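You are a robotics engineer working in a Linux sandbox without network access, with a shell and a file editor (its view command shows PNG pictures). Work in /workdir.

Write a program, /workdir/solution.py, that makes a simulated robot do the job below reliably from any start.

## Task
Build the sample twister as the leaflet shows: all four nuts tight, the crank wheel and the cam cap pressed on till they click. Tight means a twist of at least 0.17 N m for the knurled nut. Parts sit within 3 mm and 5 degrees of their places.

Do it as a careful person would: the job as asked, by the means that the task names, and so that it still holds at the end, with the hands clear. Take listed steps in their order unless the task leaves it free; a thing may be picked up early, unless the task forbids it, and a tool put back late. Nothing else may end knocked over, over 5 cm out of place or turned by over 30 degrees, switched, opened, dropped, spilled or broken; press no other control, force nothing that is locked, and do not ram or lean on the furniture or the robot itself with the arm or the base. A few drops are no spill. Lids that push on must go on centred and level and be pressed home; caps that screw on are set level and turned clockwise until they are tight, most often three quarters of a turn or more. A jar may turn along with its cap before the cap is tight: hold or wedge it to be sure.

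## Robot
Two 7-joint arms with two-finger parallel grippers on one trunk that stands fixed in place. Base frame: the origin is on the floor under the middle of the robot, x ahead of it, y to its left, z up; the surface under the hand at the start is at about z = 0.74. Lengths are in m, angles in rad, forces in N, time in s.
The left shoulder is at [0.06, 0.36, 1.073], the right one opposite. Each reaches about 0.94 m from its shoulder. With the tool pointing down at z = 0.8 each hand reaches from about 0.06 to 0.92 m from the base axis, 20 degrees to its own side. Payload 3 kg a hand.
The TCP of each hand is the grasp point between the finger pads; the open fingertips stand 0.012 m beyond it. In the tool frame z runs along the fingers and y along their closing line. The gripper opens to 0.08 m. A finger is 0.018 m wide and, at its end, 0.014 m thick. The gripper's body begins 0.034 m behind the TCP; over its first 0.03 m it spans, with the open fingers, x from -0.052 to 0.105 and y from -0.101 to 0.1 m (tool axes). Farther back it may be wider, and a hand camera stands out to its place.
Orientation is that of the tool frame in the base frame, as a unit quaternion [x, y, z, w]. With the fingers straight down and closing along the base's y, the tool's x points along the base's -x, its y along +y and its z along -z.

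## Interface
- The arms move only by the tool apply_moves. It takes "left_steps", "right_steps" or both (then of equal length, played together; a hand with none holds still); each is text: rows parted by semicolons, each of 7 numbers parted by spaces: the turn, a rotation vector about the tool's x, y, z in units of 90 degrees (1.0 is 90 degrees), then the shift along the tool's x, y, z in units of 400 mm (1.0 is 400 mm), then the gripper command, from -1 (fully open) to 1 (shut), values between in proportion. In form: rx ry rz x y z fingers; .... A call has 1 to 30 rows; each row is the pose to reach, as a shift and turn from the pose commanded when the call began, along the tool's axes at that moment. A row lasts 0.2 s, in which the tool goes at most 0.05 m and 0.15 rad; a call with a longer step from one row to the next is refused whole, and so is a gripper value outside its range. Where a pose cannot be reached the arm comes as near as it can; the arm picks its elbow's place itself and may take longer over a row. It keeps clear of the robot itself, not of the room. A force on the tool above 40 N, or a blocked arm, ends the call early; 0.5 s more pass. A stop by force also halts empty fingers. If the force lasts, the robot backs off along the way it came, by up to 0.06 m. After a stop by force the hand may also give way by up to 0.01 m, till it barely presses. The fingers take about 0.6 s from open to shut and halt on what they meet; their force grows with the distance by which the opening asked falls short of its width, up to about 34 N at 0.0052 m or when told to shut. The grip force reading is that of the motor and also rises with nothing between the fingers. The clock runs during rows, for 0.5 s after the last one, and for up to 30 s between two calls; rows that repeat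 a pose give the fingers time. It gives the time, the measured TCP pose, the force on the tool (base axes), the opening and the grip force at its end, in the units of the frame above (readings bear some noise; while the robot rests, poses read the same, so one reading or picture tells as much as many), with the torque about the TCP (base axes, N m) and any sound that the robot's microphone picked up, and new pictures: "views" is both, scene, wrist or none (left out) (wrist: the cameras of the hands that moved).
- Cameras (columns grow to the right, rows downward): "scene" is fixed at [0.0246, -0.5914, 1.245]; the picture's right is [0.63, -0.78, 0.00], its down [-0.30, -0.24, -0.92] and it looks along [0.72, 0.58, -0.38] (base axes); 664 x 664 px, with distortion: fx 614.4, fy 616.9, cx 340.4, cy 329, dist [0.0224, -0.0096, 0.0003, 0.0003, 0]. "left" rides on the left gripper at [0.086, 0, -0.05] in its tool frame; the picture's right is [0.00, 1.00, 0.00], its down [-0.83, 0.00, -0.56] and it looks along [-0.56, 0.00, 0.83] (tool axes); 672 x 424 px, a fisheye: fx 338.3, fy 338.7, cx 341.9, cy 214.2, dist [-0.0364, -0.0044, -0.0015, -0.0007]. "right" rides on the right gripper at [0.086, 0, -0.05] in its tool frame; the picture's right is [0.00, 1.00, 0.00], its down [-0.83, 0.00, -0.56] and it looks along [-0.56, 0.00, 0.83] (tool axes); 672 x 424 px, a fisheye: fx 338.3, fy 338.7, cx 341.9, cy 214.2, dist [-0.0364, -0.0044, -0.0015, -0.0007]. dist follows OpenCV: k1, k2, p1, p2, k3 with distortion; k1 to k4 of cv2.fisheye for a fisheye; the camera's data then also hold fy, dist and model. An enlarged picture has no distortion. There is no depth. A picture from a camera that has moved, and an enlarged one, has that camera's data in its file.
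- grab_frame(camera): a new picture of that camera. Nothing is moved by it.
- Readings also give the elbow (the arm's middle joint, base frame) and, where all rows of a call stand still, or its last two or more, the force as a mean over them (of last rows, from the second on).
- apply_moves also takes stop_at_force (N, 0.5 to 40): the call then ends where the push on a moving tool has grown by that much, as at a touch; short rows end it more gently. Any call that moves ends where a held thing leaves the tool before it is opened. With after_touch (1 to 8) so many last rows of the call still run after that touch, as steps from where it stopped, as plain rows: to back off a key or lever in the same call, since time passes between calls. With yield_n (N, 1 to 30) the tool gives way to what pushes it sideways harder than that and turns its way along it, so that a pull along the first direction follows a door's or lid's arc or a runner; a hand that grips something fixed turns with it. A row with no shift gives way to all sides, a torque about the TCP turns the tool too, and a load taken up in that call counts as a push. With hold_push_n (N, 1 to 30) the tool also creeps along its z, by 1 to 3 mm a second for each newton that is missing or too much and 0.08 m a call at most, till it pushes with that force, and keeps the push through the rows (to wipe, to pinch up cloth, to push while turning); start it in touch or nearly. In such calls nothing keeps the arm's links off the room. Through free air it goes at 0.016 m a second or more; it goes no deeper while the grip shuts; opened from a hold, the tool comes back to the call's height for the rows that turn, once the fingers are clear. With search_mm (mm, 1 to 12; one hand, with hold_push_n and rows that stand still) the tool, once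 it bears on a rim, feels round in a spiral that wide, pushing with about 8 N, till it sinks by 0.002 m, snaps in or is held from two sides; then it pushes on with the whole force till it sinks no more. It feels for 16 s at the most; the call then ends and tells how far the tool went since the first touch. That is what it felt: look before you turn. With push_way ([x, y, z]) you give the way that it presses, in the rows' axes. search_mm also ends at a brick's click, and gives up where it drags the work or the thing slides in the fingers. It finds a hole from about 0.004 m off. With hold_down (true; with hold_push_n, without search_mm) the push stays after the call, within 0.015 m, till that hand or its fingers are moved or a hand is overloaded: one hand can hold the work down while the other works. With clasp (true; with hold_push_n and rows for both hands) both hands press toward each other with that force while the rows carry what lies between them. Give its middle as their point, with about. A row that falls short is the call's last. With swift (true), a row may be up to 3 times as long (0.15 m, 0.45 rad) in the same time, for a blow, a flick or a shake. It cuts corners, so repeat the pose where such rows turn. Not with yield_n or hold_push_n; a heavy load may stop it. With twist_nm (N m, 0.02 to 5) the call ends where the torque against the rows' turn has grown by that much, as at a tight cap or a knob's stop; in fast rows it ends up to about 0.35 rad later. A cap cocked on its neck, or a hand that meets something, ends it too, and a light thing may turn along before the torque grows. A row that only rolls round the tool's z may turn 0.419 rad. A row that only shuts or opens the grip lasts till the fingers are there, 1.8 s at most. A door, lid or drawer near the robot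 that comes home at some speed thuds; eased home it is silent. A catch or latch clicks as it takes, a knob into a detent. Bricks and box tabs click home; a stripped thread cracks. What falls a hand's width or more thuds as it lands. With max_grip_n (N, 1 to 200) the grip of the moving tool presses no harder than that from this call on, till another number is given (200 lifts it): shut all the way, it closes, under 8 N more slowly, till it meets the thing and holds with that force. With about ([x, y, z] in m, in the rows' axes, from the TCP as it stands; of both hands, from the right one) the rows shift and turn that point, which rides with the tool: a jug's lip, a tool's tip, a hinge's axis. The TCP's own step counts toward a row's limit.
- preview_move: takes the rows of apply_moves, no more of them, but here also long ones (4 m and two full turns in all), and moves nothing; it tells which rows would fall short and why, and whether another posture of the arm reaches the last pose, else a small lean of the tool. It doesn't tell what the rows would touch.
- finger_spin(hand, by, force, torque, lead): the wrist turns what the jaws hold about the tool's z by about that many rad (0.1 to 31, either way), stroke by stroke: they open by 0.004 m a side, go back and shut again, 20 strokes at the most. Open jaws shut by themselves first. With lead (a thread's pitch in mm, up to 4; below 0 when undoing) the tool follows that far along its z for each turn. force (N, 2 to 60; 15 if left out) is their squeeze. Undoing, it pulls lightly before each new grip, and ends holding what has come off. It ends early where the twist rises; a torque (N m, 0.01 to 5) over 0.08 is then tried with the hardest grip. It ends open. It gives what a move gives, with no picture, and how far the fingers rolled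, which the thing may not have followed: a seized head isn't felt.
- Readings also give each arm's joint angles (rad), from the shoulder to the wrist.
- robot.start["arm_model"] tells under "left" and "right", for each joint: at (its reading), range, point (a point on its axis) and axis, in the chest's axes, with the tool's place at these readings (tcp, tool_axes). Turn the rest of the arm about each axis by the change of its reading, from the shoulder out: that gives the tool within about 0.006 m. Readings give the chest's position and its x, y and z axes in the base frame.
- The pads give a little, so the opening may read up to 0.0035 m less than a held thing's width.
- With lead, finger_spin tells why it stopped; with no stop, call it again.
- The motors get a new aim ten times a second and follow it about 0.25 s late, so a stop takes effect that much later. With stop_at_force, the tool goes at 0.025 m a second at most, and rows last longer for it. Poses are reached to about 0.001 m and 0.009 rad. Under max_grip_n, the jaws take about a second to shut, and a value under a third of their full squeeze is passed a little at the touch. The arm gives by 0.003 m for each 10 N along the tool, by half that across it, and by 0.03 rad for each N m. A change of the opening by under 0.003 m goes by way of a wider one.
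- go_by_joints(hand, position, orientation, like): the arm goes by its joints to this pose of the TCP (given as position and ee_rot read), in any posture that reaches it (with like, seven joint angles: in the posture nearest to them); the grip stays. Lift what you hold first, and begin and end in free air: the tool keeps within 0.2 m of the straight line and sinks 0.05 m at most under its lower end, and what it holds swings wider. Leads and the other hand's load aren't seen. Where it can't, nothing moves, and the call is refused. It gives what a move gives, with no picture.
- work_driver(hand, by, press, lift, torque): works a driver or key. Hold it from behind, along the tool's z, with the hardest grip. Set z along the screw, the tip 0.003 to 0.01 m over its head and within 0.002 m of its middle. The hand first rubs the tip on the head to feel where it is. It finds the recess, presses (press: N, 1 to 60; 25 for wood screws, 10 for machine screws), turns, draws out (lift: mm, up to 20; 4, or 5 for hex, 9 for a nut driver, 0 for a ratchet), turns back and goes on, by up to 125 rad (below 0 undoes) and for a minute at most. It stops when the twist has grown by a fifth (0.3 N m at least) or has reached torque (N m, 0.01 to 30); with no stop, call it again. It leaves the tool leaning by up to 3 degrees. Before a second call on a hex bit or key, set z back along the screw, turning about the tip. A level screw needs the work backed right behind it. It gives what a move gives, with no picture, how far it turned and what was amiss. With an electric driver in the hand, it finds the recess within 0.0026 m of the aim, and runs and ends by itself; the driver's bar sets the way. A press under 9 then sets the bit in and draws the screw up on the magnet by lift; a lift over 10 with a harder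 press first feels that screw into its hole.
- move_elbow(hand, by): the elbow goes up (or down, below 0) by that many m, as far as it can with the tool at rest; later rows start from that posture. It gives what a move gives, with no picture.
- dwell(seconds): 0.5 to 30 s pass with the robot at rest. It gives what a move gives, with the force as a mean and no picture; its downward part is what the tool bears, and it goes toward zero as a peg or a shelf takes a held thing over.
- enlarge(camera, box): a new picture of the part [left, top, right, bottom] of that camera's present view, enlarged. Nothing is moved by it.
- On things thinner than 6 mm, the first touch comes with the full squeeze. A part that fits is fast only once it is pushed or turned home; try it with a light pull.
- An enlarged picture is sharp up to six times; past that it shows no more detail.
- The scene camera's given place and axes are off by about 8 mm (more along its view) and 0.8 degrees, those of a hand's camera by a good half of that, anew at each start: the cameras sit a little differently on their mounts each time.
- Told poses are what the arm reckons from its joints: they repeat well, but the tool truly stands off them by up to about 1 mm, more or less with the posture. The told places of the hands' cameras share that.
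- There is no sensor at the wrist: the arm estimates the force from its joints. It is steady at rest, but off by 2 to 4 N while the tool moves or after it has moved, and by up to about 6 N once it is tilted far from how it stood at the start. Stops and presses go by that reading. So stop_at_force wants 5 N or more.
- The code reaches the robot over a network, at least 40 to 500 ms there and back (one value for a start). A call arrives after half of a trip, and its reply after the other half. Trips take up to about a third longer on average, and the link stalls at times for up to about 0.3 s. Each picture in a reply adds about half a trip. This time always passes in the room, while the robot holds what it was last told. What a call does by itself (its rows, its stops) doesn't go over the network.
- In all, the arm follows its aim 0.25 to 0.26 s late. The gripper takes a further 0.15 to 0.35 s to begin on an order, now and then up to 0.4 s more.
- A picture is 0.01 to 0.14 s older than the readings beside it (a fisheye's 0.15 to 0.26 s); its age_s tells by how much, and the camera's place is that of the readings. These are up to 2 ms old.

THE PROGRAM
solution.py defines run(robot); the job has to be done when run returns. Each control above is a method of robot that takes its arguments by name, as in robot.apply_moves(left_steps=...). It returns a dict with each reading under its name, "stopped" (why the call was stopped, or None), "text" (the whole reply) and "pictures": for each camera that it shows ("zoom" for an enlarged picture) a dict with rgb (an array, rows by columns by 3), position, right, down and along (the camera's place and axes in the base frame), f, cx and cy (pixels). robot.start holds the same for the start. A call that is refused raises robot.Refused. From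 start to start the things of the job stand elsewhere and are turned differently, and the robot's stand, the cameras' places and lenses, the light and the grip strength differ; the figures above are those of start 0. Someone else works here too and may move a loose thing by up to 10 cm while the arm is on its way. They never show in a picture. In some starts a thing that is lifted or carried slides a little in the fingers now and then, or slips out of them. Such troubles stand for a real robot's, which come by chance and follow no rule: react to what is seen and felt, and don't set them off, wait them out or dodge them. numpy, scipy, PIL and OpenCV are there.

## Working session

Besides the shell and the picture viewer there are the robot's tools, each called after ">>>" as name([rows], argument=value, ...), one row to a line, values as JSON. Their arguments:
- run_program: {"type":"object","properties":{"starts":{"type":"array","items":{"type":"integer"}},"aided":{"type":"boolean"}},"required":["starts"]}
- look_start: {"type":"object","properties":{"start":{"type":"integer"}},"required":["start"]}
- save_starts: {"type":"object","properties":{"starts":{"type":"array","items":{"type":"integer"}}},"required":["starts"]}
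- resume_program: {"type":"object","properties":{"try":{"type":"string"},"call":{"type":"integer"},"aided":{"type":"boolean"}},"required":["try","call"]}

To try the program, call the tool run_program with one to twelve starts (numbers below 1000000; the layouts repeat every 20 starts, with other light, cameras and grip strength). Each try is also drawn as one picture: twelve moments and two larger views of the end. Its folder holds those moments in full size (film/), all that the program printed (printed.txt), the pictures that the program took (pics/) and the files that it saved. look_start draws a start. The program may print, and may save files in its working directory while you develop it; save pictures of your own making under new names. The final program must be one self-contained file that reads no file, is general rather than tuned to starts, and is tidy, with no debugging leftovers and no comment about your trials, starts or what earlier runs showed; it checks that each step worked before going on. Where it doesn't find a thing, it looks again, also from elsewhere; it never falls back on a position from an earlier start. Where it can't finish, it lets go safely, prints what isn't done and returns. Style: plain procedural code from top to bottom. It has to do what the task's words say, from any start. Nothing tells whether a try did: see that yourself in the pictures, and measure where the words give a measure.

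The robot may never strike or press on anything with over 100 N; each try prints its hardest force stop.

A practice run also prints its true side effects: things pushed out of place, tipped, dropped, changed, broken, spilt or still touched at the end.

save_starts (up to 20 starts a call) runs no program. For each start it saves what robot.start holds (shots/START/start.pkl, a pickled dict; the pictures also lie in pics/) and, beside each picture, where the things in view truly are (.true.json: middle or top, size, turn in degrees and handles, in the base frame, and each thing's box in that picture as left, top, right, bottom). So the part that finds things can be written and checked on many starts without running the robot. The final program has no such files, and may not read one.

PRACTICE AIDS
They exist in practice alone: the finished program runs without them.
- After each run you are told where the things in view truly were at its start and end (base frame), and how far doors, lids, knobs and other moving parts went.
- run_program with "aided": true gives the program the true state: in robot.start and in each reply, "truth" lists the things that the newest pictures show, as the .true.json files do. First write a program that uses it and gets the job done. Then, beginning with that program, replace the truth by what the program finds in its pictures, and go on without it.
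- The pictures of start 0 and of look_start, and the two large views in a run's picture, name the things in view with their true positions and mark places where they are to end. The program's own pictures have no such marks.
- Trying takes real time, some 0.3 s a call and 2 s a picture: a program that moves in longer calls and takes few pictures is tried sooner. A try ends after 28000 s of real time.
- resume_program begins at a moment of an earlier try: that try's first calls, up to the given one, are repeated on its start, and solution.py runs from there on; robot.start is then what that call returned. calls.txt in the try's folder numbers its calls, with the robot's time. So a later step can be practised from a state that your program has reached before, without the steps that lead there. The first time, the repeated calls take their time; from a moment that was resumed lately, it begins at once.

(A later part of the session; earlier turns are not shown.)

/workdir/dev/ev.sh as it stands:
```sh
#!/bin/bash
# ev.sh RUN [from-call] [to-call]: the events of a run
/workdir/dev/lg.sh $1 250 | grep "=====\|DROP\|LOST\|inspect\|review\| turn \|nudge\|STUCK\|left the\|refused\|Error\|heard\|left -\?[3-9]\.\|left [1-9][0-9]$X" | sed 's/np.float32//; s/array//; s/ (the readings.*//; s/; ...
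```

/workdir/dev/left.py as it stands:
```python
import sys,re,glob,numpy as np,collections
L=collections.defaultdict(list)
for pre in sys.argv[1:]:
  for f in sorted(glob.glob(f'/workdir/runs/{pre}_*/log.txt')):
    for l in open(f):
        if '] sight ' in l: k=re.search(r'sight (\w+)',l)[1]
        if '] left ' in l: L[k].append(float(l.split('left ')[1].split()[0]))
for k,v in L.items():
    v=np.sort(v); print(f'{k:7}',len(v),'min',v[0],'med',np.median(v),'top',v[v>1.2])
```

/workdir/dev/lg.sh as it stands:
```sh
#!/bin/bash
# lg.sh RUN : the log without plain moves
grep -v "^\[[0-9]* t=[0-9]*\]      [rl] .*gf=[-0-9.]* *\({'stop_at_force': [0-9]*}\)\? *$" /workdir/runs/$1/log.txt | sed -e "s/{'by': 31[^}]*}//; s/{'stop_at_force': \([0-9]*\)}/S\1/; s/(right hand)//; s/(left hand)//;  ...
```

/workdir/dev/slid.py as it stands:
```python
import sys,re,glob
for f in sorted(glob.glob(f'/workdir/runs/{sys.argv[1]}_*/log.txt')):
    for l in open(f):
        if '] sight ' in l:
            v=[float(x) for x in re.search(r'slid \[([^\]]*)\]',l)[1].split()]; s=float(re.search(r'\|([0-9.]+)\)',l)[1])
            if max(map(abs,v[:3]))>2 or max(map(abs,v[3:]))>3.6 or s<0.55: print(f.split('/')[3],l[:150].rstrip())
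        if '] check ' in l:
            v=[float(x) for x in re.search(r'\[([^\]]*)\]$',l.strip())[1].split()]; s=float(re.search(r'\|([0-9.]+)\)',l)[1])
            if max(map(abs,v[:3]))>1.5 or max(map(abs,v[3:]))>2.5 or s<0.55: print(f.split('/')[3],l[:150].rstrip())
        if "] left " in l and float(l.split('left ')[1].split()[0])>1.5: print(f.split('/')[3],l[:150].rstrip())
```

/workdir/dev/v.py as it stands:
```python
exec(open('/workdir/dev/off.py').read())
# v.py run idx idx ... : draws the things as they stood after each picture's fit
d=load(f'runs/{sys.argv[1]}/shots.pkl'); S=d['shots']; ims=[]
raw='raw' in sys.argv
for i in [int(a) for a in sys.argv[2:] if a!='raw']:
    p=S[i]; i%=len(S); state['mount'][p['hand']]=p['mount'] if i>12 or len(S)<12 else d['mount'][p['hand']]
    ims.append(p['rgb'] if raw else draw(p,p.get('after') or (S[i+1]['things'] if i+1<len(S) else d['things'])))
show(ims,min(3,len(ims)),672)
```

>>> run_program(starts=[116,117,118,119,121,123,124,127], aided=false)

```text
start 116: the program ran to its end; ended at 1268 s after 362 calls; force stops 0; side effects: none; picture: runs/023_start116/film.png
truly, at the start (base frame, m): twister bed middle [0.857, 0.026, 0.788], turned -102.0 degrees; bearing block middle [0.715, -0.181, 0.771], turned -88.0 degrees; bearing cover middle [0.822, -0.177, 0.76], turned -88.0 degrees; bearing block middle [0.717, -0.236, 0.771], turned -88.0 degrees; bearing cover middle [0.824, -0.232, 0.76], turned -88.0 degrees; twister shaft middle [0.627, -0.259, 0.764], turned 2.0 degrees; tailstock slide middle [0.658, 0.3, 0.781], turned -87.0 degrees; tailstock spring middle [0.643, 0.424, 0.759], turned -177.0 degrees; brass jaw middle [0.748, 0.304, 0.757], turned -87.0 degrees; cam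 lever middle [0.777, 0.42, 0.756], turned -87.0 degrees; knurled nut middle [0.844, -0.296, 0.757], turned -88.0 degrees; knurled nut middle [0.792, -0.298, 0.757], turned -88.0 degrees; knurled nut middle [0.846, -0.356, 0.757], turned -88.0 degrees; knurled nut middle [0.729, -0.3, 0.757], turned -88.0 degrees; red crank wheel middle [0.75, -0.378, 0.778], turned -178.0 degrees; black cam cap middle [0.823, 0.307, 0.757], turned -87.0 degrees
truly, at the end (base frame, m): twister bed middle [0.644, 0.042, 0.788], turned -103.0 degrees; bearing block middle [0.631, -0.016, 0.778], turned -103.0 degrees; bearing cover middle [0.631, -0.016, 0.811], turned -103.0 degrees; bearing block middle [0.616, -0.08, 0.778], turned -103.0 degrees; bearing cover middle [0.616, -0.08, 0.811], turned -103.0 degrees; twister shaft middle [0.625, -0.04, 0.799], turned -13.0 degrees; tailstock slide middle [0.653, 0.135, 0.788], turned -103.0 degrees; tailstock spring middle [0.652, 0.078, 0.766], turned -13.0 degrees; brass jaw middle [0.657, 0.134, 0.8], turned -103.0 degrees; cam lever middle [0.61, 0.145, 0.802], turned -102.0 degrees; knurled nut middle [0.646, -0.086, 0.83], turned -168.0 degrees; knurled nut middle [0.601, -0.01, 0.83], turned -169.0 degrees; knurled nut middle [0.587, -0.073, 0.83], turned -168.0 degrees; knurled nut middle [0.66, -0.023, 0.83], turned -120.0 degrees; red crank wheel middle [0.605, -0.13, 0.799], turned -13.0 degrees; black cam cap middle [0.635, 0.139, 0.818], turned -82.0 degrees
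The twister is built.
1416 s 199 MB

start 117: the program ran to its end; ended at 1419 s after 406 calls; force stops 0; side effects: none; picture: runs/023_start117/film.png
truly, at the start (base frame, m): twister bed middle [0.818, 0.069, 0.788], turned -101.0 degrees; bearing block middle [0.721, -0.185, 0.771], turned -90.0 degrees; bearing cover middle [0.828, -0.185, 0.76], turned -90.0 degrees; bearing block middle [0.721, -0.24, 0.771], turned -90.0 degrees; bearing cover middle [0.828, -0.24, 0.76], turned -90.0 degrees; twister shaft middle [0.631, -0.26, 0.764], turned 0.0 degrees; tailstock slide middle [0.656, 0.31, 0.781], turned -90.0 degrees; tailstock spring middle [0.647, 0.435, 0.759], turned 180.0 degrees; brass jaw middle [0.746, 0.31, 0.757], turned -90.0 degrees; cam lever middle [0.781, 0.425, 0.756], turned -90.0 degrees; knurled nut middle [0.846, -0.305, 0.757], turned -90.0 degrees; knurled nut middle [0.794, -0.305, 0.757], turned -90.0 degrees; knurled nut middle [0.846, -0.365, 0.757], turned -90.0 degrees; knurled nut middle [0.731, -0.305, 0.757], turned -90.0 degrees; red crank wheel middle [0.749, -0.383, 0.778], turned 180.0 degrees; black cam cap middle [0.821, 0.31, 0.757], turned -90.0 degrees
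truly, at the end (base frame, m): twister bed middle [0.648, 0.041, 0.788], turned -104.0 degrees; bearing block middle [0.634, -0.018, 0.778], turned -104.0 degrees; bearing cover middle [0.634, -0.017, 0.811], turned -103.0 degrees; bearing block middle [0.619, -0.081, 0.778], turned -104.0 degrees; bearing cover middle [0.619, -0.081, 0.811], turned -104.0 degrees; twister shaft middle [0.628, -0.042, 0.8], turned -14.0 degrees; tailstock slide middle [0.66, 0.133, 0.788], turned -104.0 degrees; tailstock spring middle [0.657, 0.075, 0.766], turned 166.0 degrees; brass jaw middle [0.663, 0.132, 0.8], turned -104.0 degrees; cam lever middle [0.617, 0.143, 0.802], turned -104.0 degrees; knurled nut middle [0.648, -0.088, 0.83], turned -145.0 degrees; knurled nut middle [0.605, -0.01, 0.83], turned -162.0 degrees; knurled nut middle [0.59, -0.074, 0.83], turned -135.0 degrees; knurled nut middle [0.663, -0.025, 0.83], turned -116.0 degrees; red crank wheel middle [0.606, -0.131, 0.8], turned 166.0 degrees; black cam cap middle [0.642, 0.137, 0.818], turned -88.0 degrees
The twister is built.
1391 s 251 MB

start 118: the program ran to its end; ended at 1301 s after 409 calls; force stops 0; side effects: none; picture: runs/023_start118/film.png
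truly, at the start (base frame, m): twister bed middle [0.816, 0.041, 0.788], turned -104.0 degrees; bearing block middle [0.721, -0.185, 0.771], turned -90.0 degrees; bearing cover middle [0.828, -0.185, 0.76], turned -90.0 degrees; bearing block middle [0.721, -0.24, 0.771], turned -90.0 degrees; bearing cover middle [0.828, -0.24, 0.76], turned -90.0 degrees; twister shaft middle [0.631, -0.26, 0.764], turned 0.0 degrees; tailstock slide middle [0.657, 0.304, 0.781], turned -93.0 degrees; tailstock spring middle [0.655, 0.429, 0.759], turned 177.0 degrees; brass jaw middle [0.747, 0.299, 0.757], turned -93.0 degrees; cam lever middle [0.788, 0.412, 0.756], turned -93.0 degrees; knurled nut middle [0.846, -0.305, 0.757], turned -90.0 degrees; knurled nut middle [0.794, -0.305, 0.757], turned -90.0 degrees; knurled nut middle [0.846, -0.365, 0.757], turned -90.0 degrees; knurled nut middle [0.731, -0.305, 0.757], turned -90.0 degrees; red crank wheel middle [0.749, -0.383, 0.778], turned 180.0 degrees; black cam cap middle [0.822, 0.295, 0.757], turned -93.0 degrees
truly, at the end (base frame, m): twister bed middle [0.649, 0.039, 0.788], turned -93.0 degrees; bearing block middle [0.646, -0.021, 0.778], turned -93.0 degrees; bearing cover middle [0.645, -0.021, 0.811], turned -93.0 degrees; bearing block middle [0.642, -0.086, 0.778], turned -93.0 degrees; bearing cover middle [0.642, -0.086, 0.811], turned -93.0 degrees; twister shaft middle [0.644, -0.045, 0.799], turned -3.0 degrees; tailstock slide middle [0.642, 0.132, 0.788], turned -93.0 degrees; tailstock spring middle [0.651, 0.074, 0.766], turned 176.0 degrees; brass jaw middle [0.646, 0.132, 0.8], turned -93.0 degrees; cam lever middle [0.598, 0.135, 0.802], turned -94.0 degrees; knurled nut middle [0.672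, -0.087, 0.83], turned -157.0 degrees; knurled nut middle [0.616, -0.019, 0.83], turned -153.0 degrees; knurled nut middle [0.612, -0.084, 0.83], turned -152.0 degrees; knurled nut middle [0.676, -0.022, 0.83], turned -111.0 degrees; red crank wheel middle [0.64, -0.137, 0.799], turned 157.0 degrees; black cam cap middle [0.623, 0.133, 0.818], turned -81.0 degrees
The twister is built.
1435 s 248 MB

start 119: the program ran to its end; ended at 1328 s after 357 calls; force stops 0; side effects: none; picture: runs/023_start119/film.png
truly, at the start (base frame, m): twister bed middle [0.812, 0.067, 0.788], turned -100.0 degrees; bearing block middle [0.727, -0.185, 0.771], turned -95.0 degrees; bearing cover middle [0.833, -0.194, 0.76], turned -95.0 degrees; bearing block middle [0.722, -0.24, 0.771], turned -95.0 degrees; bearing cover middle [0.829, -0.249, 0.76], turned -95.0 degrees; twister shaft middle [0.631, -0.252, 0.764], turned -5.0 degrees; tailstock slide middle [0.656, 0.312, 0.781], turned -90.0 degrees; tailstock spring middle [0.645, 0.437, 0.759], turned -180.0 degrees; brass jaw middle [0.746, 0.313, 0.757], turned -90.0 degrees; cam lever middle [0.779, 0.428, 0.756], turned -90.0 degrees; knurled nut middle [0.841, -0.315, 0.757], turned -95.0 degrees; knurled nut middle [0.789, -0.311, 0.757], turned -95.0 degrees; knurled nut middle [0.836, -0.375, 0.757], turned -95.0 degrees; knurled nut middle [0.726, -0.305, 0.757], turned -95.0 degrees; red crank wheel middle [0.738, -0.384, 0.778], turned 175.0 degrees; black cam cap middle [0.821, 0.313, 0.757], turned -90.0 degrees
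truly, at the end (base frame, m): twister bed middle [0.649, 0.049, 0.788], turned -94.0 degrees; bearing block middle [0.645, -0.011, 0.778], turned -93.0 degrees; bearing cover middle [0.645, -0.011, 0.811], turned -93.0 degrees; bearing block middle [0.642, -0.075, 0.778], turned -94.0 degrees; bearing cover middle [0.641, -0.075, 0.811], turned -94.0 degrees; twister shaft middle [0.644, -0.035, 0.799], turned -3.0 degrees; tailstock slide middle [0.644, 0.143, 0.788], turned -94.0 degrees; tailstock spring middle [0.651, 0.086, 0.766], turned 176.0 degrees; brass jaw middle [0.648, 0.142, 0.8], turned -94.0 degrees; cam lever middle [0.599, 0.146, 0.802], turned -95.0 degrees; knurled nut middle [0.671, -0.077, 0.83], turned -151.0 degrees; knurled nut middle [0.615, -0.009, 0.83], turned -152.0 degrees; knurled nut middle [0.611, -0.074, 0.83], turned -164.0 degrees; knurled nut middle [0.675, -0.013, 0.83], turned 164.0 degrees; red crank wheel middle [0.639, -0.127, 0.799], turned 177.0 degrees; black cam cap middle [0.625, 0.144, 0.818], turned -79.0 degrees
The twister is built.
1423 s 207 MB

start 121: the program ran to its end; ended at 1302 s after 364 calls; force stops 0; side effects: none; picture: runs/023_start121/film.png
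truly, at the start (base frame, m): twister bed middle [0.879, 0.026, 0.788], turned -70.0 degrees; bearing block middle [0.721, -0.185, 0.771], turned -90.0 degrees; bearing cover middle [0.828, -0.185, 0.76], turned -90.0 degrees; bearing block middle [0.721, -0.24, 0.771], turned -90.0 degrees; bearing cover middle [0.828, -0.24, 0.76], turned -90.0 degrees; twister shaft middle [0.631, -0.26, 0.764], turned 0.0 degrees; tailstock slide middle [0.656, 0.302, 0.781], turned -96.0 degrees; tailstock spring middle [0.659, 0.428, 0.759], turned 174.0 degrees; brass jaw middle [0.745, 0.293, 0.757], turned -96.0 degrees; cam lever middle [0.791, 0.404, 0.756], turned -96.0 degrees; knurled nut middle [0.846, -0.305, 0.757], turned -90.0 degrees; knurled nut middle [0.794, -0.305, 0.757], turned -90.0 degrees; knurled nut middle [0.846, -0.365, 0.757], turned -90.0 degrees; knurled nut middle [0.731, -0.305, 0.757], turned -90.0 degrees; red crank wheel middle [0.749, -0.383, 0.778], turned 180.0 degrees; black cam cap middle [0.82, 0.286, 0.757], turned -96.0 degrees
truly, at the end (base frame, m): twister bed middle [0.649, 0.042, 0.788], turned -101.0 degrees; bearing block middle [0.638, -0.017, 0.778], turned -101.0 degrees; bearing cover middle [0.637, -0.017, 0.811], turned -101.0 degrees; bearing block middle [0.625, -0.081, 0.778], turned -101.0 degrees; bearing cover middle [0.625, -0.08, 0.811], turned -101.0 degrees; twister shaft middle [0.633, -0.041, 0.799], turned 169.0 degrees; tailstock slide middle [0.656, 0.135, 0.788], turned -101.0 degrees; tailstock spring middle [0.658, 0.078, 0.766], turned 169.0 degrees; brass jaw middle [0.661, 0.133, 0.8], turned -101.0 degrees; cam lever middle [0.613, 0.144, 0.802], turned -102.0 degrees; knurled nut middle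 [0.654, -0.086, 0.83], turned -156.0 degrees; knurled nut middle [0.608, -0.011, 0.83], turned -162.0 degrees; knurled nut middle [0.595, -0.075, 0.83], turned -157.0 degrees; knurled nut middle [0.667, -0.023, 0.83], turned -113.0 degrees; red crank wheel middle [0.615, -0.131, 0.799], turned 169.0 degrees; black cam cap middle [0.638, 0.138, 0.818], turned -91.0 degrees
The twister is built.
1380 s 199 MB

start 123: the program ran to its end; ended at 1601 s after 453 calls; force stops 0; side effects: none; picture: runs/023_start123/film.png
truly, at the start (base frame, m): twister bed middle [0.844, 0.04, 0.788], turned -102.0 degrees; bearing block middle [0.716, -0.185, 0.771], turned -87.0 degrees; bearing cover middle [0.823, -0.178, 0.76], turned -87.0 degrees; bearing block middle [0.719, -0.239, 0.771], turned -87.0 degrees; bearing cover middle [0.826, -0.233, 0.76], turned -87.0 degrees; twister shaft middle [0.63, -0.265, 0.764], turned 3.0 degrees; tailstock slide middle [0.661, 0.293, 0.781], turned -87.0 degrees; tailstock spring middle [0.646, 0.418, 0.759], turned -177.0 degrees; brass jaw middle [0.751, 0.298, 0.757], turned -87.0 degrees; cam lever middle [0.78, 0.415, 0.756], turned -87.0 degrees; knurled nut middle [0.848, -0.297, 0.757], turned -87.0 degrees; knurled nut middle [0.796, -0.3, 0.757], turned -87.0 degrees; knurled nut middle [0.851, -0.357, 0.757], turned -87.0 degrees; knurled nut middle [0.733, -0.304, 0.757], turned -87.0 degrees; red crank wheel middle [0.756, -0.381, 0.778], turned -177.0 degrees; black cam cap middle [0.826, 0.302, 0.757], turned -87.0 degrees
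truly, at the end (base frame, m): twister bed middle [0.649, 0.05, 0.788], turned -94.0 degrees; bearing block middle [0.645, -0.01, 0.778], turned -94.0 degrees; bearing cover middle [0.645, -0.01, 0.811], turned -94.0 degrees; bearing block middle [0.64, -0.075, 0.778], turned -94.0 degrees; bearing cover middle [0.64, -0.075, 0.811], turned -94.0 degrees; twister shaft middle [0.643, -0.034, 0.799], turned -4.0 degrees; tailstock slide middle [0.644, 0.142, 0.788], turned -94.0 degrees; tailstock spring middle [0.65, 0.086, 0.766], turned -4.0 degrees; brass jaw middle [0.648, 0.142, 0.8], turned -94.0 degrees; cam lever middle [0.6, 0.145, 0.802], turned -94.0 degrees; knurled nut middle [0.671, -0.077, 0.83], turned -12.0 degrees; knurled nut middle [0.615, -0.008, 0.83], turned 78.0 degrees; knurled nut middle [0.611, -0.073, 0.83], turned -152.0 degrees; knurled nut middle [0.675, -0.012, 0.83], turned -93.0 degrees; red crank wheel middle [0.637, -0.126, 0.799], turned 176.0 degrees; black cam cap middle [0.625, 0.144, 0.818], turned -75.0 degrees
The twister is built.
1535 s 235 MB

start 124: the program ran to its end; ended at 1288 s after 346 calls; force stops 0; side effects: none; picture: runs/023_start124/film.png
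truly, at the start (base frame, m): twister bed middle [0.844, 0.067, 0.788], turned -94.0 degrees; bearing block middle [0.721, -0.185, 0.771], turned -90.0 degrees; bearing cover middle [0.828, -0.185, 0.76], turned -90.0 degrees; bearing block middle [0.721, -0.24, 0.771], turned -90.0 degrees; bearing cover middle [0.828, -0.24, 0.76], turned -90.0 degrees; twister shaft middle [0.631, -0.26, 0.764], turned 0.0 degrees; tailstock slide middle [0.656, 0.31, 0.781], turned -90.0 degrees; tailstock spring middle [0.647, 0.435, 0.759], turned 180.0 degrees; brass jaw middle [0.746, 0.31, 0.757], turned -90.0 degrees; cam lever middle [0.781, 0.425, 0.756], turned -90.0 degrees; knurled nut middle [0.846, -0.305, 0.757], turned -90.0 degrees; knurled nut middle [0.794, -0.305, 0.757], turned -90.0 degrees; knurled nut middle [0.846, -0.365, 0.757], turned -90.0 degrees; knurled nut middle [0.731, -0.305, 0.757], turned -90.0 degrees; red crank wheel middle [0.749, -0.383, 0.778], turned 180.0 degrees; black cam cap middle [0.821, 0.31, 0.757], turned -90.0 degrees
truly, at the end (base frame, m): twister bed middle [0.643, 0.054, 0.788], turned -93.0 degrees; bearing block middle [0.64, -0.005, 0.778], turned -93.0 degrees; bearing cover middle [0.64, -0.006, 0.811], turned -93.0 degrees; bearing block middle [0.637, -0.071, 0.778], turned -93.0 degrees; bearing cover middle [0.636, -0.071, 0.811], turned -93.0 degrees; twister shaft middle [0.639, -0.03, 0.799], turned 177.0 degrees; tailstock slide middle [0.635, 0.147, 0.788], turned -93.0 degrees; tailstock spring middle [0.645, 0.091, 0.766], turned 177.0 degrees; brass jaw middle [0.639, 0.147, 0.8], turned -93.0 degrees; cam lever middle [0.591, 0.15, 0.802], turned -93.0 degrees; knurled nut middle [0.667, -0.072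, 0.83], turned -150.0 degrees; knurled nut middle [0.61, -0.004, 0.83], turned -153.0 degrees; knurled nut middle [0.607, -0.069, 0.83], turned -155.0 degrees; knurled nut middle [0.67, -0.007, 0.83], turned -99.0 degrees; red crank wheel middle [0.634, -0.122, 0.799], turned 177.0 degrees; black cam cap middle [0.617, 0.148, 0.818], turned -78.0 degrees
The twister is built.
1352 s 201 MB

start 127: the program ran to its end; ended at 1362 s after 408 calls; force stops 0; side effects: none; picture: runs/023_start127/film.png
truly, at the start (base frame, m): twister bed middle [0.863, 0.033, 0.788], turned -95.0 degrees; bearing block middle [0.716, -0.186, 0.771], turned -89.0 degrees; bearing cover middle [0.823, -0.184, 0.76], turned -89.0 degrees; bearing block middle [0.717, -0.241, 0.771], turned -89.0 degrees; bearing cover middle [0.824, -0.239, 0.76], turned -89.0 degrees; twister shaft middle [0.628, -0.263, 0.764], turned 1.0 degrees; tailstock slide middle [0.658, 0.283, 0.781], turned -87.0 degrees; tailstock spring middle [0.642, 0.407, 0.759], turned -177.0 degrees; brass jaw middle [0.748, 0.288, 0.757], turned -87.0 degrees; cam lever middle [0.776, 0.405, 0.756], turned -87.0 degrees; knurled nut middle [0.844, -0.304, 0.757], turned -89.0 degrees; knurled nut middle [0.792, -0.305, 0.757], turned -89.0 degrees; knurled nut middle [0.845, -0.364, 0.757], turned -89.0 degrees; knurled nut middle [0.729, -0.306, 0.757], turned -89.0 degrees; red crank wheel middle [0.749, -0.384, 0.778], turned -179.0 degrees; black cam cap middle [0.823, 0.292, 0.757], turned -87.0 degrees
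truly, at the end (base frame, m): twister bed middle [0.646, 0.038, 0.788], turned -92.0 degrees; bearing block middle [0.643, -0.022, 0.778], turned -92.0 degrees; bearing cover middle [0.643, -0.022, 0.811], turned -92.0 degrees; bearing block middle [0.64, -0.087, 0.778], turned -92.0 degrees; bearing cover middle [0.64, -0.087, 0.811], turned -92.0 degrees; twister shaft middle [0.642, -0.046, 0.799], turned -2.0 degrees; tailstock slide middle [0.639, 0.131, 0.788], turned -92.0 degrees; tailstock spring middle [0.648, 0.073, 0.766], turned -2.0 degrees; brass jaw middle [0.643, 0.131, 0.8], turned -93.0 degrees; cam lever middle [0.595, 0.133, 0.802], turned -93.0 degrees; knurled nut middle [0.67, -0.089, 0.83], turned -141.0 degrees; knurled nut middle [0.613, -0.021, 0.83], turned -151.0 degrees; knurled nut middle [0.61, -0.086, 0.83], turned -162.0 degrees; knurled nut middle [0.673, -0.024, 0.83], turned -105.0 degrees; red crank wheel middle [0.638, -0.139, 0.799], turned 177.0 degrees; black cam cap middle [0.62, 0.132, 0.818], turned -75.0 degrees
The twister is built.
1409 s 246 MB
```

```bash
cd /workdir; for s in 117 118 123 127; do echo == $s; W=170 dev/ev.sh 023_start$s | grep -v "=====\|'snap'\|'click'" | head -14; done; python3 dev/left.py 023; grep -h "finger_spin" runs/023*/log.txt | grep -v "rose to the torque\|} *$" | cut -c1-260; for s in 116 117 118 119 121 123 124 127; do grep "finger_spin" runs/023_start$s/log.txt | python3 -c "
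import sys,re
o=[];t=0
for l in sys.stdin:
    t+=float(re.search(r\"rolled': ([-0-9.]+)\",l)[1])
    if \"'by': 1,\" in l and 'rose to' in l: o.append(round(t,1)); t=0
print($s,o,t)"; done; grep -c "'snap'\|'click'" runs/023*/log.txt
```

```text
== 117
[198] r [ 670 -112 880] yaw=-10 w=0.0 gf=30 {'heard': 'thud'} row 12 : the held thing left the tool
[198] LOST nut
[211] inspect nut [ 776 -224 753] ('nut(772,-224,749,-18|0.97)', 1.06, ([-0., 0., 1.]))
[236] LOST nut
[248] inspect nut [ 805 -307 759] ('nut(805,-307,749,-117|0.95)', 1.05, ([-0., 0., 1.]))
[279] r [ 687 -228 882] yaw=82 w=0.0 gf=30 {'heard': 'thud'} row 8 : the held thing left the tool
[279] LOST wheel
[292] inspect wheel [ 796 -346 766] ('wheel(782,-339,777,-89|0.84)', 0.92, ([-0. , -0.51, 0.86]))
== 118
[114] LOST cover
[127] inspect cover [ 731 -209 766] ('cover(731,-208,748,-89|0.96)', 1.06, ([-0., 0., 1.]))
[286] left 9.6 off aim [ 0.31 -0.09 -9.59 -0.04 -0.26 0.05]
[306] LOST spring
[319] inspect spring [654 431 758] ('spring(654,430,759,-93|0.66)', 0.56, ([0. , 0.21, 0.98]))
[322] LOST spring
[334] inspect spring [654 431 758 ] ('spring(654,430,758,87|0.62)', 0.58, ([ 0., -0., 1.]))
== 123
[174] r [614 -7.1 866] yaw=-4.0 w=0.0 gf=22 {'heard': 'thud'} row 14 : the held thing left the tool
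[174] LOST nut
[193] inspect nut [ 684 -116 754] ('nut(682,-116,740,41|0.95)', 1.05, ([-0., 0., 1.]))
[193] turn right 24 pick [ -0.3 0.6 -0.74 683 -117 759] place [ 0.67 -0. -0.74 739 -195 767] [0. 0. 1.]
[211] inspect nut [ 740 -195 756] ('nut(741,-195,749,0.7|0.97)', 1.07, ([-0., 0., 1.]))
[241] r [668 -76 866] yaw=-3.6 w=0.0 gf=22 {'heard': 'thud'} row 14 : the held thing left the tool
[241] LOST nut
[254] inspect nut [ 724 -147 754] ('nut(724,-149,742,-124|0.96)', 0.96, ([0.2 , 0.15, 0.97]))
[254] turn right 24 pick [ 0.01 -0.24 -0.97 724 -145 759] place [ 0. 0. -1. 740 -195 766] [0. 0. 1.]
[270] inspect nut [ 740 -195 756] ('nut(740,-195,749,-13|0.98)', 1.07, ([0., 0., 1.]))
[299] LOST nut
[300] r [ 850 -356 783] yaw=30 w=0.0 gf=23 row 1 : the held thing left the tool
[312] inspect nut [ 850 -358 759] ('nut(850,-358,749,-98|0.96)', 1.06, ([-0., -0., 1.]))
== 127
[71] LOST block
[72] r [ 716 -187 802] yaw=1.1 w=0.0 gf=28 row 1 : the held thing left the tool
[84] inspect block [ 717 -189 771 ] ('block(716,-188,749,91|0.97)', 1.06, ([0., 0., 1.]))
[310] LOST spring
[323] inspect spring [644 407 758] ('spring(644,407,758,-86|0.57)', 0.53, ([ 0. , -0.07, 1. ]))
block   16 min -0.8 med 0.1 top []
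shaft   8 min -0.6 med 0.0 top []
cover   16 min -0.6 med 0.25 top []
nut     32 min -0.6 med 0.35 top [1.4 1.5 1.7 2.1 2.2]
wheel   8 min 0.1 med 0.3 top []
slide   9 min 0.1 med 0.9 top [9.6]
spring  9 min -0.6 med 0.2 top [2.7]
jaw     8 min 0.2 med 0.7 top []
lever   8 min 0.1 med 0.2 top []
cap     8 min 0.9 med 1.55 top [1.3 1.4 1.5 1.6 1.6 1.7 2. ]
116 [38.1, 38.1, 38.2, 38.4] 0
117 [38.1, 38.1, 37.8, 38.7] 0
118 [38.3, 38.2, 38.5, 39.3] 0
119 [38.3, 39.6, 39.7, 39.9] 0
121 [39.5, 39.3, 38.4, 38.3] 0
123 [38.2, 38.3, 39.3, 38.4] 0
124 [38.3, 38.2, 38.0, 38.4] 0
127 [38.2, 38.3, 38.0, 38.4] 0
runs/023_start116/log.txt:2
runs/023_start117/log.txt:2
runs/023_start118/log.txt:2
runs/023_start119/log.txt:2
runs/023_start121/log.txt:2
runs/023_start123/log.txt:2
runs/023_start124/log.txt:2
runs/023_start127/log.txt:2
```

```bash
cd /workdir; grep -h "heard" runs/02[23]*/log.txt | grep -o "'heard': '[^']*'" | sort | uniq -c; python3 dev/slid.py 023 | grep -v spring | cut -c1-170
```

```text
     30 'heard': 'snap'
      7 'heard': 'thud'
023_start116 [93 t=186] sight block(620.3,-80.2,861.9,77.0|0.96) bed(646.4,41.8,740.8,-102.6|0.77) slid [-0.3  -0.35  3.26  0.08  0.25  0.4 ] base [ 0.63  0.31  0.
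023_start116 [323 t=1208] check jaw(657.3,132.5,792.9,77.5|0.48) slide(653.4,133.7,756.5,-102.6|0.77) [-0.12  0.17  0.36 -0.34 -0.19  0.06]
023_start117 [263 t=1000] left 1.7 off aim [-0.53 -0.49 -1.68  0.19 -0.34 -0.3 ]
023_start117 [271 t=1182] check nut(590.1,-73.3,821.7,-134.1|0.70) bed(648.2,40.7,741.2,-104.0|0.66) [-0.91  0.93 -1.51 -0.3   0.56 -0.08]
023_start117 [311 t=1255] check wheel(610.9,-110.6,800.3,-104.4|0.72) bed(649.0,40.7,739.8,-104.0|0.73) [ 0.98 -0.67  0.89 -4.63 -0.34 -0.51]
023_start117 [401 t=1411] left 1.7 off aim [-0.24  0.11 -1.68 -0.29 -0.08 -0.35]
023_start118 [270 t=1096] check wheel(639.6,-116.3,800.2,-93.0|0.71) bed(647.7,36.7,740.4,-92.9|0.61) [-2.   -0.6   0.78 -3.   -0.71 -0.13]
023_start118 [286 t=1120] left 9.6 off aim [ 0.31 -0.09 -9.59 -0.04 -0.26  0.05]
023_start118 [403 t=1293] left 2.0 off aim [-0.14  0.41 -1.95  0.   -0.42  0.03]
023_start119 [234 t=947] left 2.1 off aim [ 0.13 -0.28 -2.09  0.22 -0.19 -0.03]
023_start119 [318 t=1266] check jaw(647.7,141.9,793.9,86.6|0.48) slide(644.1,142.1,756.4,-93.7|0.78) [-0.07  0.51  1.42 -0.01 -0.15  0.24]
023_start119 [351 t=1318] left 1.6 off aim [-0.6   0.17 -1.62 -0.38 -0.24  0.12]
023_start121 [325 t=1241] check jaw(659.0,133.9,794.1,78.9|0.56) slide(655.3,134.9,756.5,-101.5|0.80) [-0.32  0.29  1.58  0.57  0.08  0.36]
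023_start121 [358 t=1292] left 1.6 off aim [-0.85 -0.36 -1.58  0.07  0.01 -0.06]
023_start123 [353 t=1419] check wheel(638.3,-105.4,800.4,-94.1|0.78) bed(649.2,49.3,740.6,-94.0|0.69) [ 0.35 -0.04 -0.59 -5.21 -0.36 -0.16]
023_start124 [166 t=483] check nut(670.0,-6.7,822.6,27.5|0.77) bed(642.2,53.8,741.8,-92.5|0.72) [ 0.59  0.02 -1.57  0.39 -0.12 -0.08]
023_start124 [345 t=1285] check cap(618.0,147.7,808.8,11.7|0.69) slide(634.4,146.5,756.6,-93.0|0.75) [ 1.7  -0.41 -0.3  -0.1  -0.68 -0.36]
023_start127 [149 t=292] sight cover(641.7,-23.3,858.9,87.8|0.91) bed(645.4,37.8,740.6,-92.4|0.75) slid [-0.14 -0.29  2.88  0.02  0.22 -0.02] base [-0.37 -0.47 -0.
023_start127 [258 t=955] left 2.2 off aim [-0.42 -0.15 -2.18  0.09 -0.09  0.25]
023_start127 [285 t=1161] check wheel(638.7,-118.0,799.8,-92.6|0.73) bed(645.6,37.2,739.5,-92.5|0.74) [ 0.38  0.13  0.51 -4.38 -0.51 -0.06]
023_start127 [338 t=1253] left 2.7 off aim [-0.92  1.06 -2.78  0.06  0.06 -0.12]
023_start127 [407 t=1360] check cap(622.5,130.6,809.1,11.9|0.70) slide(639.3,129.5,756.6,-92.5|0.77) [ 1.6   0.01  0.01 -0.37 -0.41 -0.64]
```

```bash
cd /workdir; awk '{n=substr($1,2)+0; if((n>=303&&n<=307)||(n>=319&&n<=323)||(n>=334&&n<=342))print}' runs/023_start118/log.txt | sed 's/changed by as much.*/chg/; s/M=\[[^]]*\]//' | cut -c1-170;  awk '{n=substr($1,2)+0; if((n>=305&&n<=311)||(n>=323&&n<=345))print}' runs/023_start127/log.txt | sed 's/changed by as much.*/chg/; s/M=\[[^]]*\]//' | cut -c1-170; python3 dev/v.py 023_start118 $(awk '{n=substr($1,2)+0; if((n==306||n==322||n==337)&&$3=="picture")print $4}' runs/023_start118/log.txt)
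```

```text
[303 t=1141] picture 56 left
[303 t=1141] close spring(654.6,430.2,758.6,85.9|0.53)
[304 t=1143]      l [654.4 430.1 796. ] yaw=-94.1 F=[-0.6, -0.6, -1.0]  w=32.0 gf=0.1   
[305 t=1145]      l [655.2 429.9 765. ] yaw=-94.2 F=[-0.5, -1.9, -0.8]  w=32.0 gf=0.1 {'stop_at_force': 8}  
[306 t=1146]      l [655.1 430.  765. ] yaw=-93.7 F=[-1.1, -1.7, -1.0]  w=26.6 gf=43.8   
[306 t=1146] LOST spring
[307 t=1147]      l [655.1 430.  765. ] yaw=-94.2 F=[-1.0, -1.9, -0.5]  w=36.5 gf=0.0   
[319 t=1165] picture 62 left
[319 t=1165] inspect spring [654.55 431.76 758.16] ('spring(654.5,430.5,759.5,-93.0|0.66)', 0.56, array([0.  , 0.21, 0.98]))
[320 t=1170]      l [639.4 473.  900.6] yaw=-70.0 F=[-1.2, 0.3, -1.1]  w=31.7 gf=0.0   
[321 t=1173]      l [654.2 430.6 825.9] yaw=-93.2 F=[-1.6, -0.9, -0.2]  w=31.7 gf=0.1   
[322 t=1173] picture 63 left
[322 t=1173] LOST spring
[323 t=1176]      l [629.1 484.4 950.1] yaw=-69.9 F=[-0.7, -1.1, 0.2]  w=31.7 gf=0.0   
[334 t=1191] picture 69 left
[334 t=1191] inspect spring [654.86 431.59 758.5 ] ('spring(654.7,430.7,758.7,87.8|0.62)', 0.58, array([ 0., -0.,  1.]))
[335 t=1196]      l [640.1 473.  900.5] yaw=-69.6 F=[-0.3, -0.4, -1.0]  w=31.7 gf=0.0   
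[336 t=1199]      l [654.8 430.5 826. ] yaw=-92.5 F=[-0.2, -0.4, -0.6]  w=31.7 gf=0.1   
[337 t=1199] picture 70 left
[337 t=1199] close spring(655.3,430.2,758.6,86.6|0.47)
[338 t=1200]      l [655.  430.5 795.1] yaw=-93.3 F=[-1.0, -1.7, -1.0]  w=31.7 gf=0.0   
[339 t=1202]      l [655.2 430.1 765.9] yaw=-93.3 F=[-2.6, -0.1, -1.3]  w=31.7 gf=0.1 {'stop_at_force': 8}  
[340 t=1203]      l [655.3 430.2 765.4] yaw=-93.3 F=[-2.8, 0.2, -2.0]  w=18.6 gf=43.9   
[341 t=1204]      l [655.7 430.3 785.9] yaw=-93.3 F=[-1.1, -0.6, -1.5]  w=18.6 gf=44.4   
[342 t=1208]      l [713.9  73.7 834.9] yaw=-93.2 F=[-0.6, -0.6, -1.3]  w=18.6 gf=43.6   
[305 t=1193]      l [639.  128.7 850.6] yaw=-93.1 F=[-1.0, 2.8, -1.8]  w=32.3 gf=0.2   
[306 t=1197]      l [642.8 406.7 827. ] yaw=-84.9 F=[-0.6, 1.4, 0.4]  w=32.3 gf=0.0   
[307 t=1197] picture 56 left
[307 t=1197] close spring(643.3,405.4,758.6,93.5|0.55)
[308 t=1199]      l [643.6 405.1 795.4] yaw=-86.5 F=[-0.8, 2.7, -1.9]  w=32.3 gf=0.0   
[309 t=1201]      l [643.  405.9 765. ] yaw=-86.4 F=[0.2, 1.1, 1.2]  w=32.3 gf=0.1 {'stop_at_force': 8}  
[310 t=1202]      l [643.  405.8 765.3] yaw=-86.7 F=[-1.2, 0.7, 1.0]  w=26.6 gf=37.1   
[310 t=1202] LOST spring
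[311 t=1204]      l [643.  405.8 765.2] yaw=-86.2 F=[-2.0, 1.0, -0.1]  w=36.5 gf=0.2   
[323 t=1223] picture 62 left
[323 t=1223] inspect spring [644.5  407.52 758.47] ('spring(644.1,407.0,758.7,-86.2|0.57)', 0.53, array([ 0.  , -0.07,  1.  ]))
[324 t=1229]      l [630.  449.4 900.3] yaw=-70.0 F=[-2.1, -0.8, -0.7]  w=31.7 gf=0.1   
[325 t=1231]      l [644.5 406.4 825.8] yaw=-86.1 F=[-2.0, 0.5, -0.3]  w=31.7 gf=0.0   
[326 t=1231] picture 63 left
[326 t=1231] close spring(644.9,405.9,758.5,-88.2|0.53)
[327 t=1233]      l [645.1 406.  795.3] yaw=-88.5 F=[-3.5, 1.9, -1.1]  w=31.7 gf=0.1   
[328 t=1235]      l [645.9 406.2 765.9] yaw=-88.2 F=[-1.7, 2.9, -0.5]  w=31.7 gf=0.0 {'stop_at_force': 8}  
[329 t=1236]      l [646.1 406.  766.7] yaw=-88.1 F=[-0.9, 1.9, 2.0]  w=18.5 gf=36.7   
[330 t=1238]      l [645.  406.3 785.5] yaw=-88.1 F=[-0.4, 0.6, -1.2]  w=18.5 gf=36.8   
[331 t=1241]      l [713.4  69.4 836.7] yaw=-92.8 F=[-1.8, 1.2, -0.2]  w=18.5 gf=37.0   
[332 t=1241] picture 64 left
[332 t=1241] sight spring(713.5,68.4,832.3,-92.7|0.40) bed(646.9,37.0,740.3,-92.4|0.86) slid [-0.64  0.13 -2.54 -0.   -3.1  -0.04] base [ 0.04  0.77  0.19 -0.02 -0.07  0.
[333 t=1243]      l [648.2  73.7 836.6] yaw=-92.4 F=[-0.7, 1.9, -2.5]  w=18.5 gf=37.3   
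[334 t=1244]      l [648.1  73.5 835.6] yaw=-92.4 F=[-0.7, 0.7, -0.7]  w=18.5 gf=37.2   
[335 t=1245]      l [648.1  73.6 829. ] yaw=-92.7 F=[-1.4, 0.0, -0.5]  w=18.5 gf=36.5   
[336 t=1246]      l [648.3  72.6 824.5] yaw=-92.4 F=[-1.3, 0.3, -1.7]  w=18.5 gf=37.0   
[337 t=1252]      l [649.2  72.4 777.4] yaw=-92.4 F=[-2.2, -1.4, 5.5]  w=18.5 gf=37.5 {'stop_at_force': 8}  
[338 t=1253]      l [649.2  72.4 777.4] yaw=-92.4 F=[-4.6, 0.2, 9.8]  w=18.5 gf=36.8 {'stop_at_force': 12}  
[338 t=1253] left 2.7 off aim [-0.92  1.06 -2.78  0.06  0.06 -0.12]
[339 t=1255]      l [648.3  73.9 830.1] yaw=-92.2 F=[-0.7, 2.6, -1.6]  w=18.5 gf=36.9   
[340 t=1257]      l [713.1  69.6 833.1] yaw=-92.9 F=[-0.6, 1.4, 0.1]  w=18.5 gf=37.4   
[341 t=1257] picture 65 left
[341 t=1257] sight spring(713.4,68.3,827.9,-92.9|0.49) bed(646.8,37.7,741.0,-92.4|0.80) slid [-0.63  0.18  0.64  0.    1.46 -0.01] base [-0.71 -0.06  0.68  0.09  0.22  0.
[342 t=1259]      l [647.6  74.4 837.6] yaw=-92.5 F=[-1.0, 0.3, -1.4]  w=18.5 gf=37.2   
[343 t=1260]      l [648.   74.9 836.5] yaw=-91.9 F=[-2.0, 1.5, -1.0]  w=18.5 gf=37.3   
[344 t=1261]      l [648.1  74.8 830.8] yaw=-92.4 F=[-2.0, 0.2, 0.6]  w=18.5 gf=37.1   
[345 t=1262]      l [648.6  74.1 826.4] yaw=-92.4 F=[-1.2, 1.1, -0.3]  w=18.5 gf=36.9   
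```

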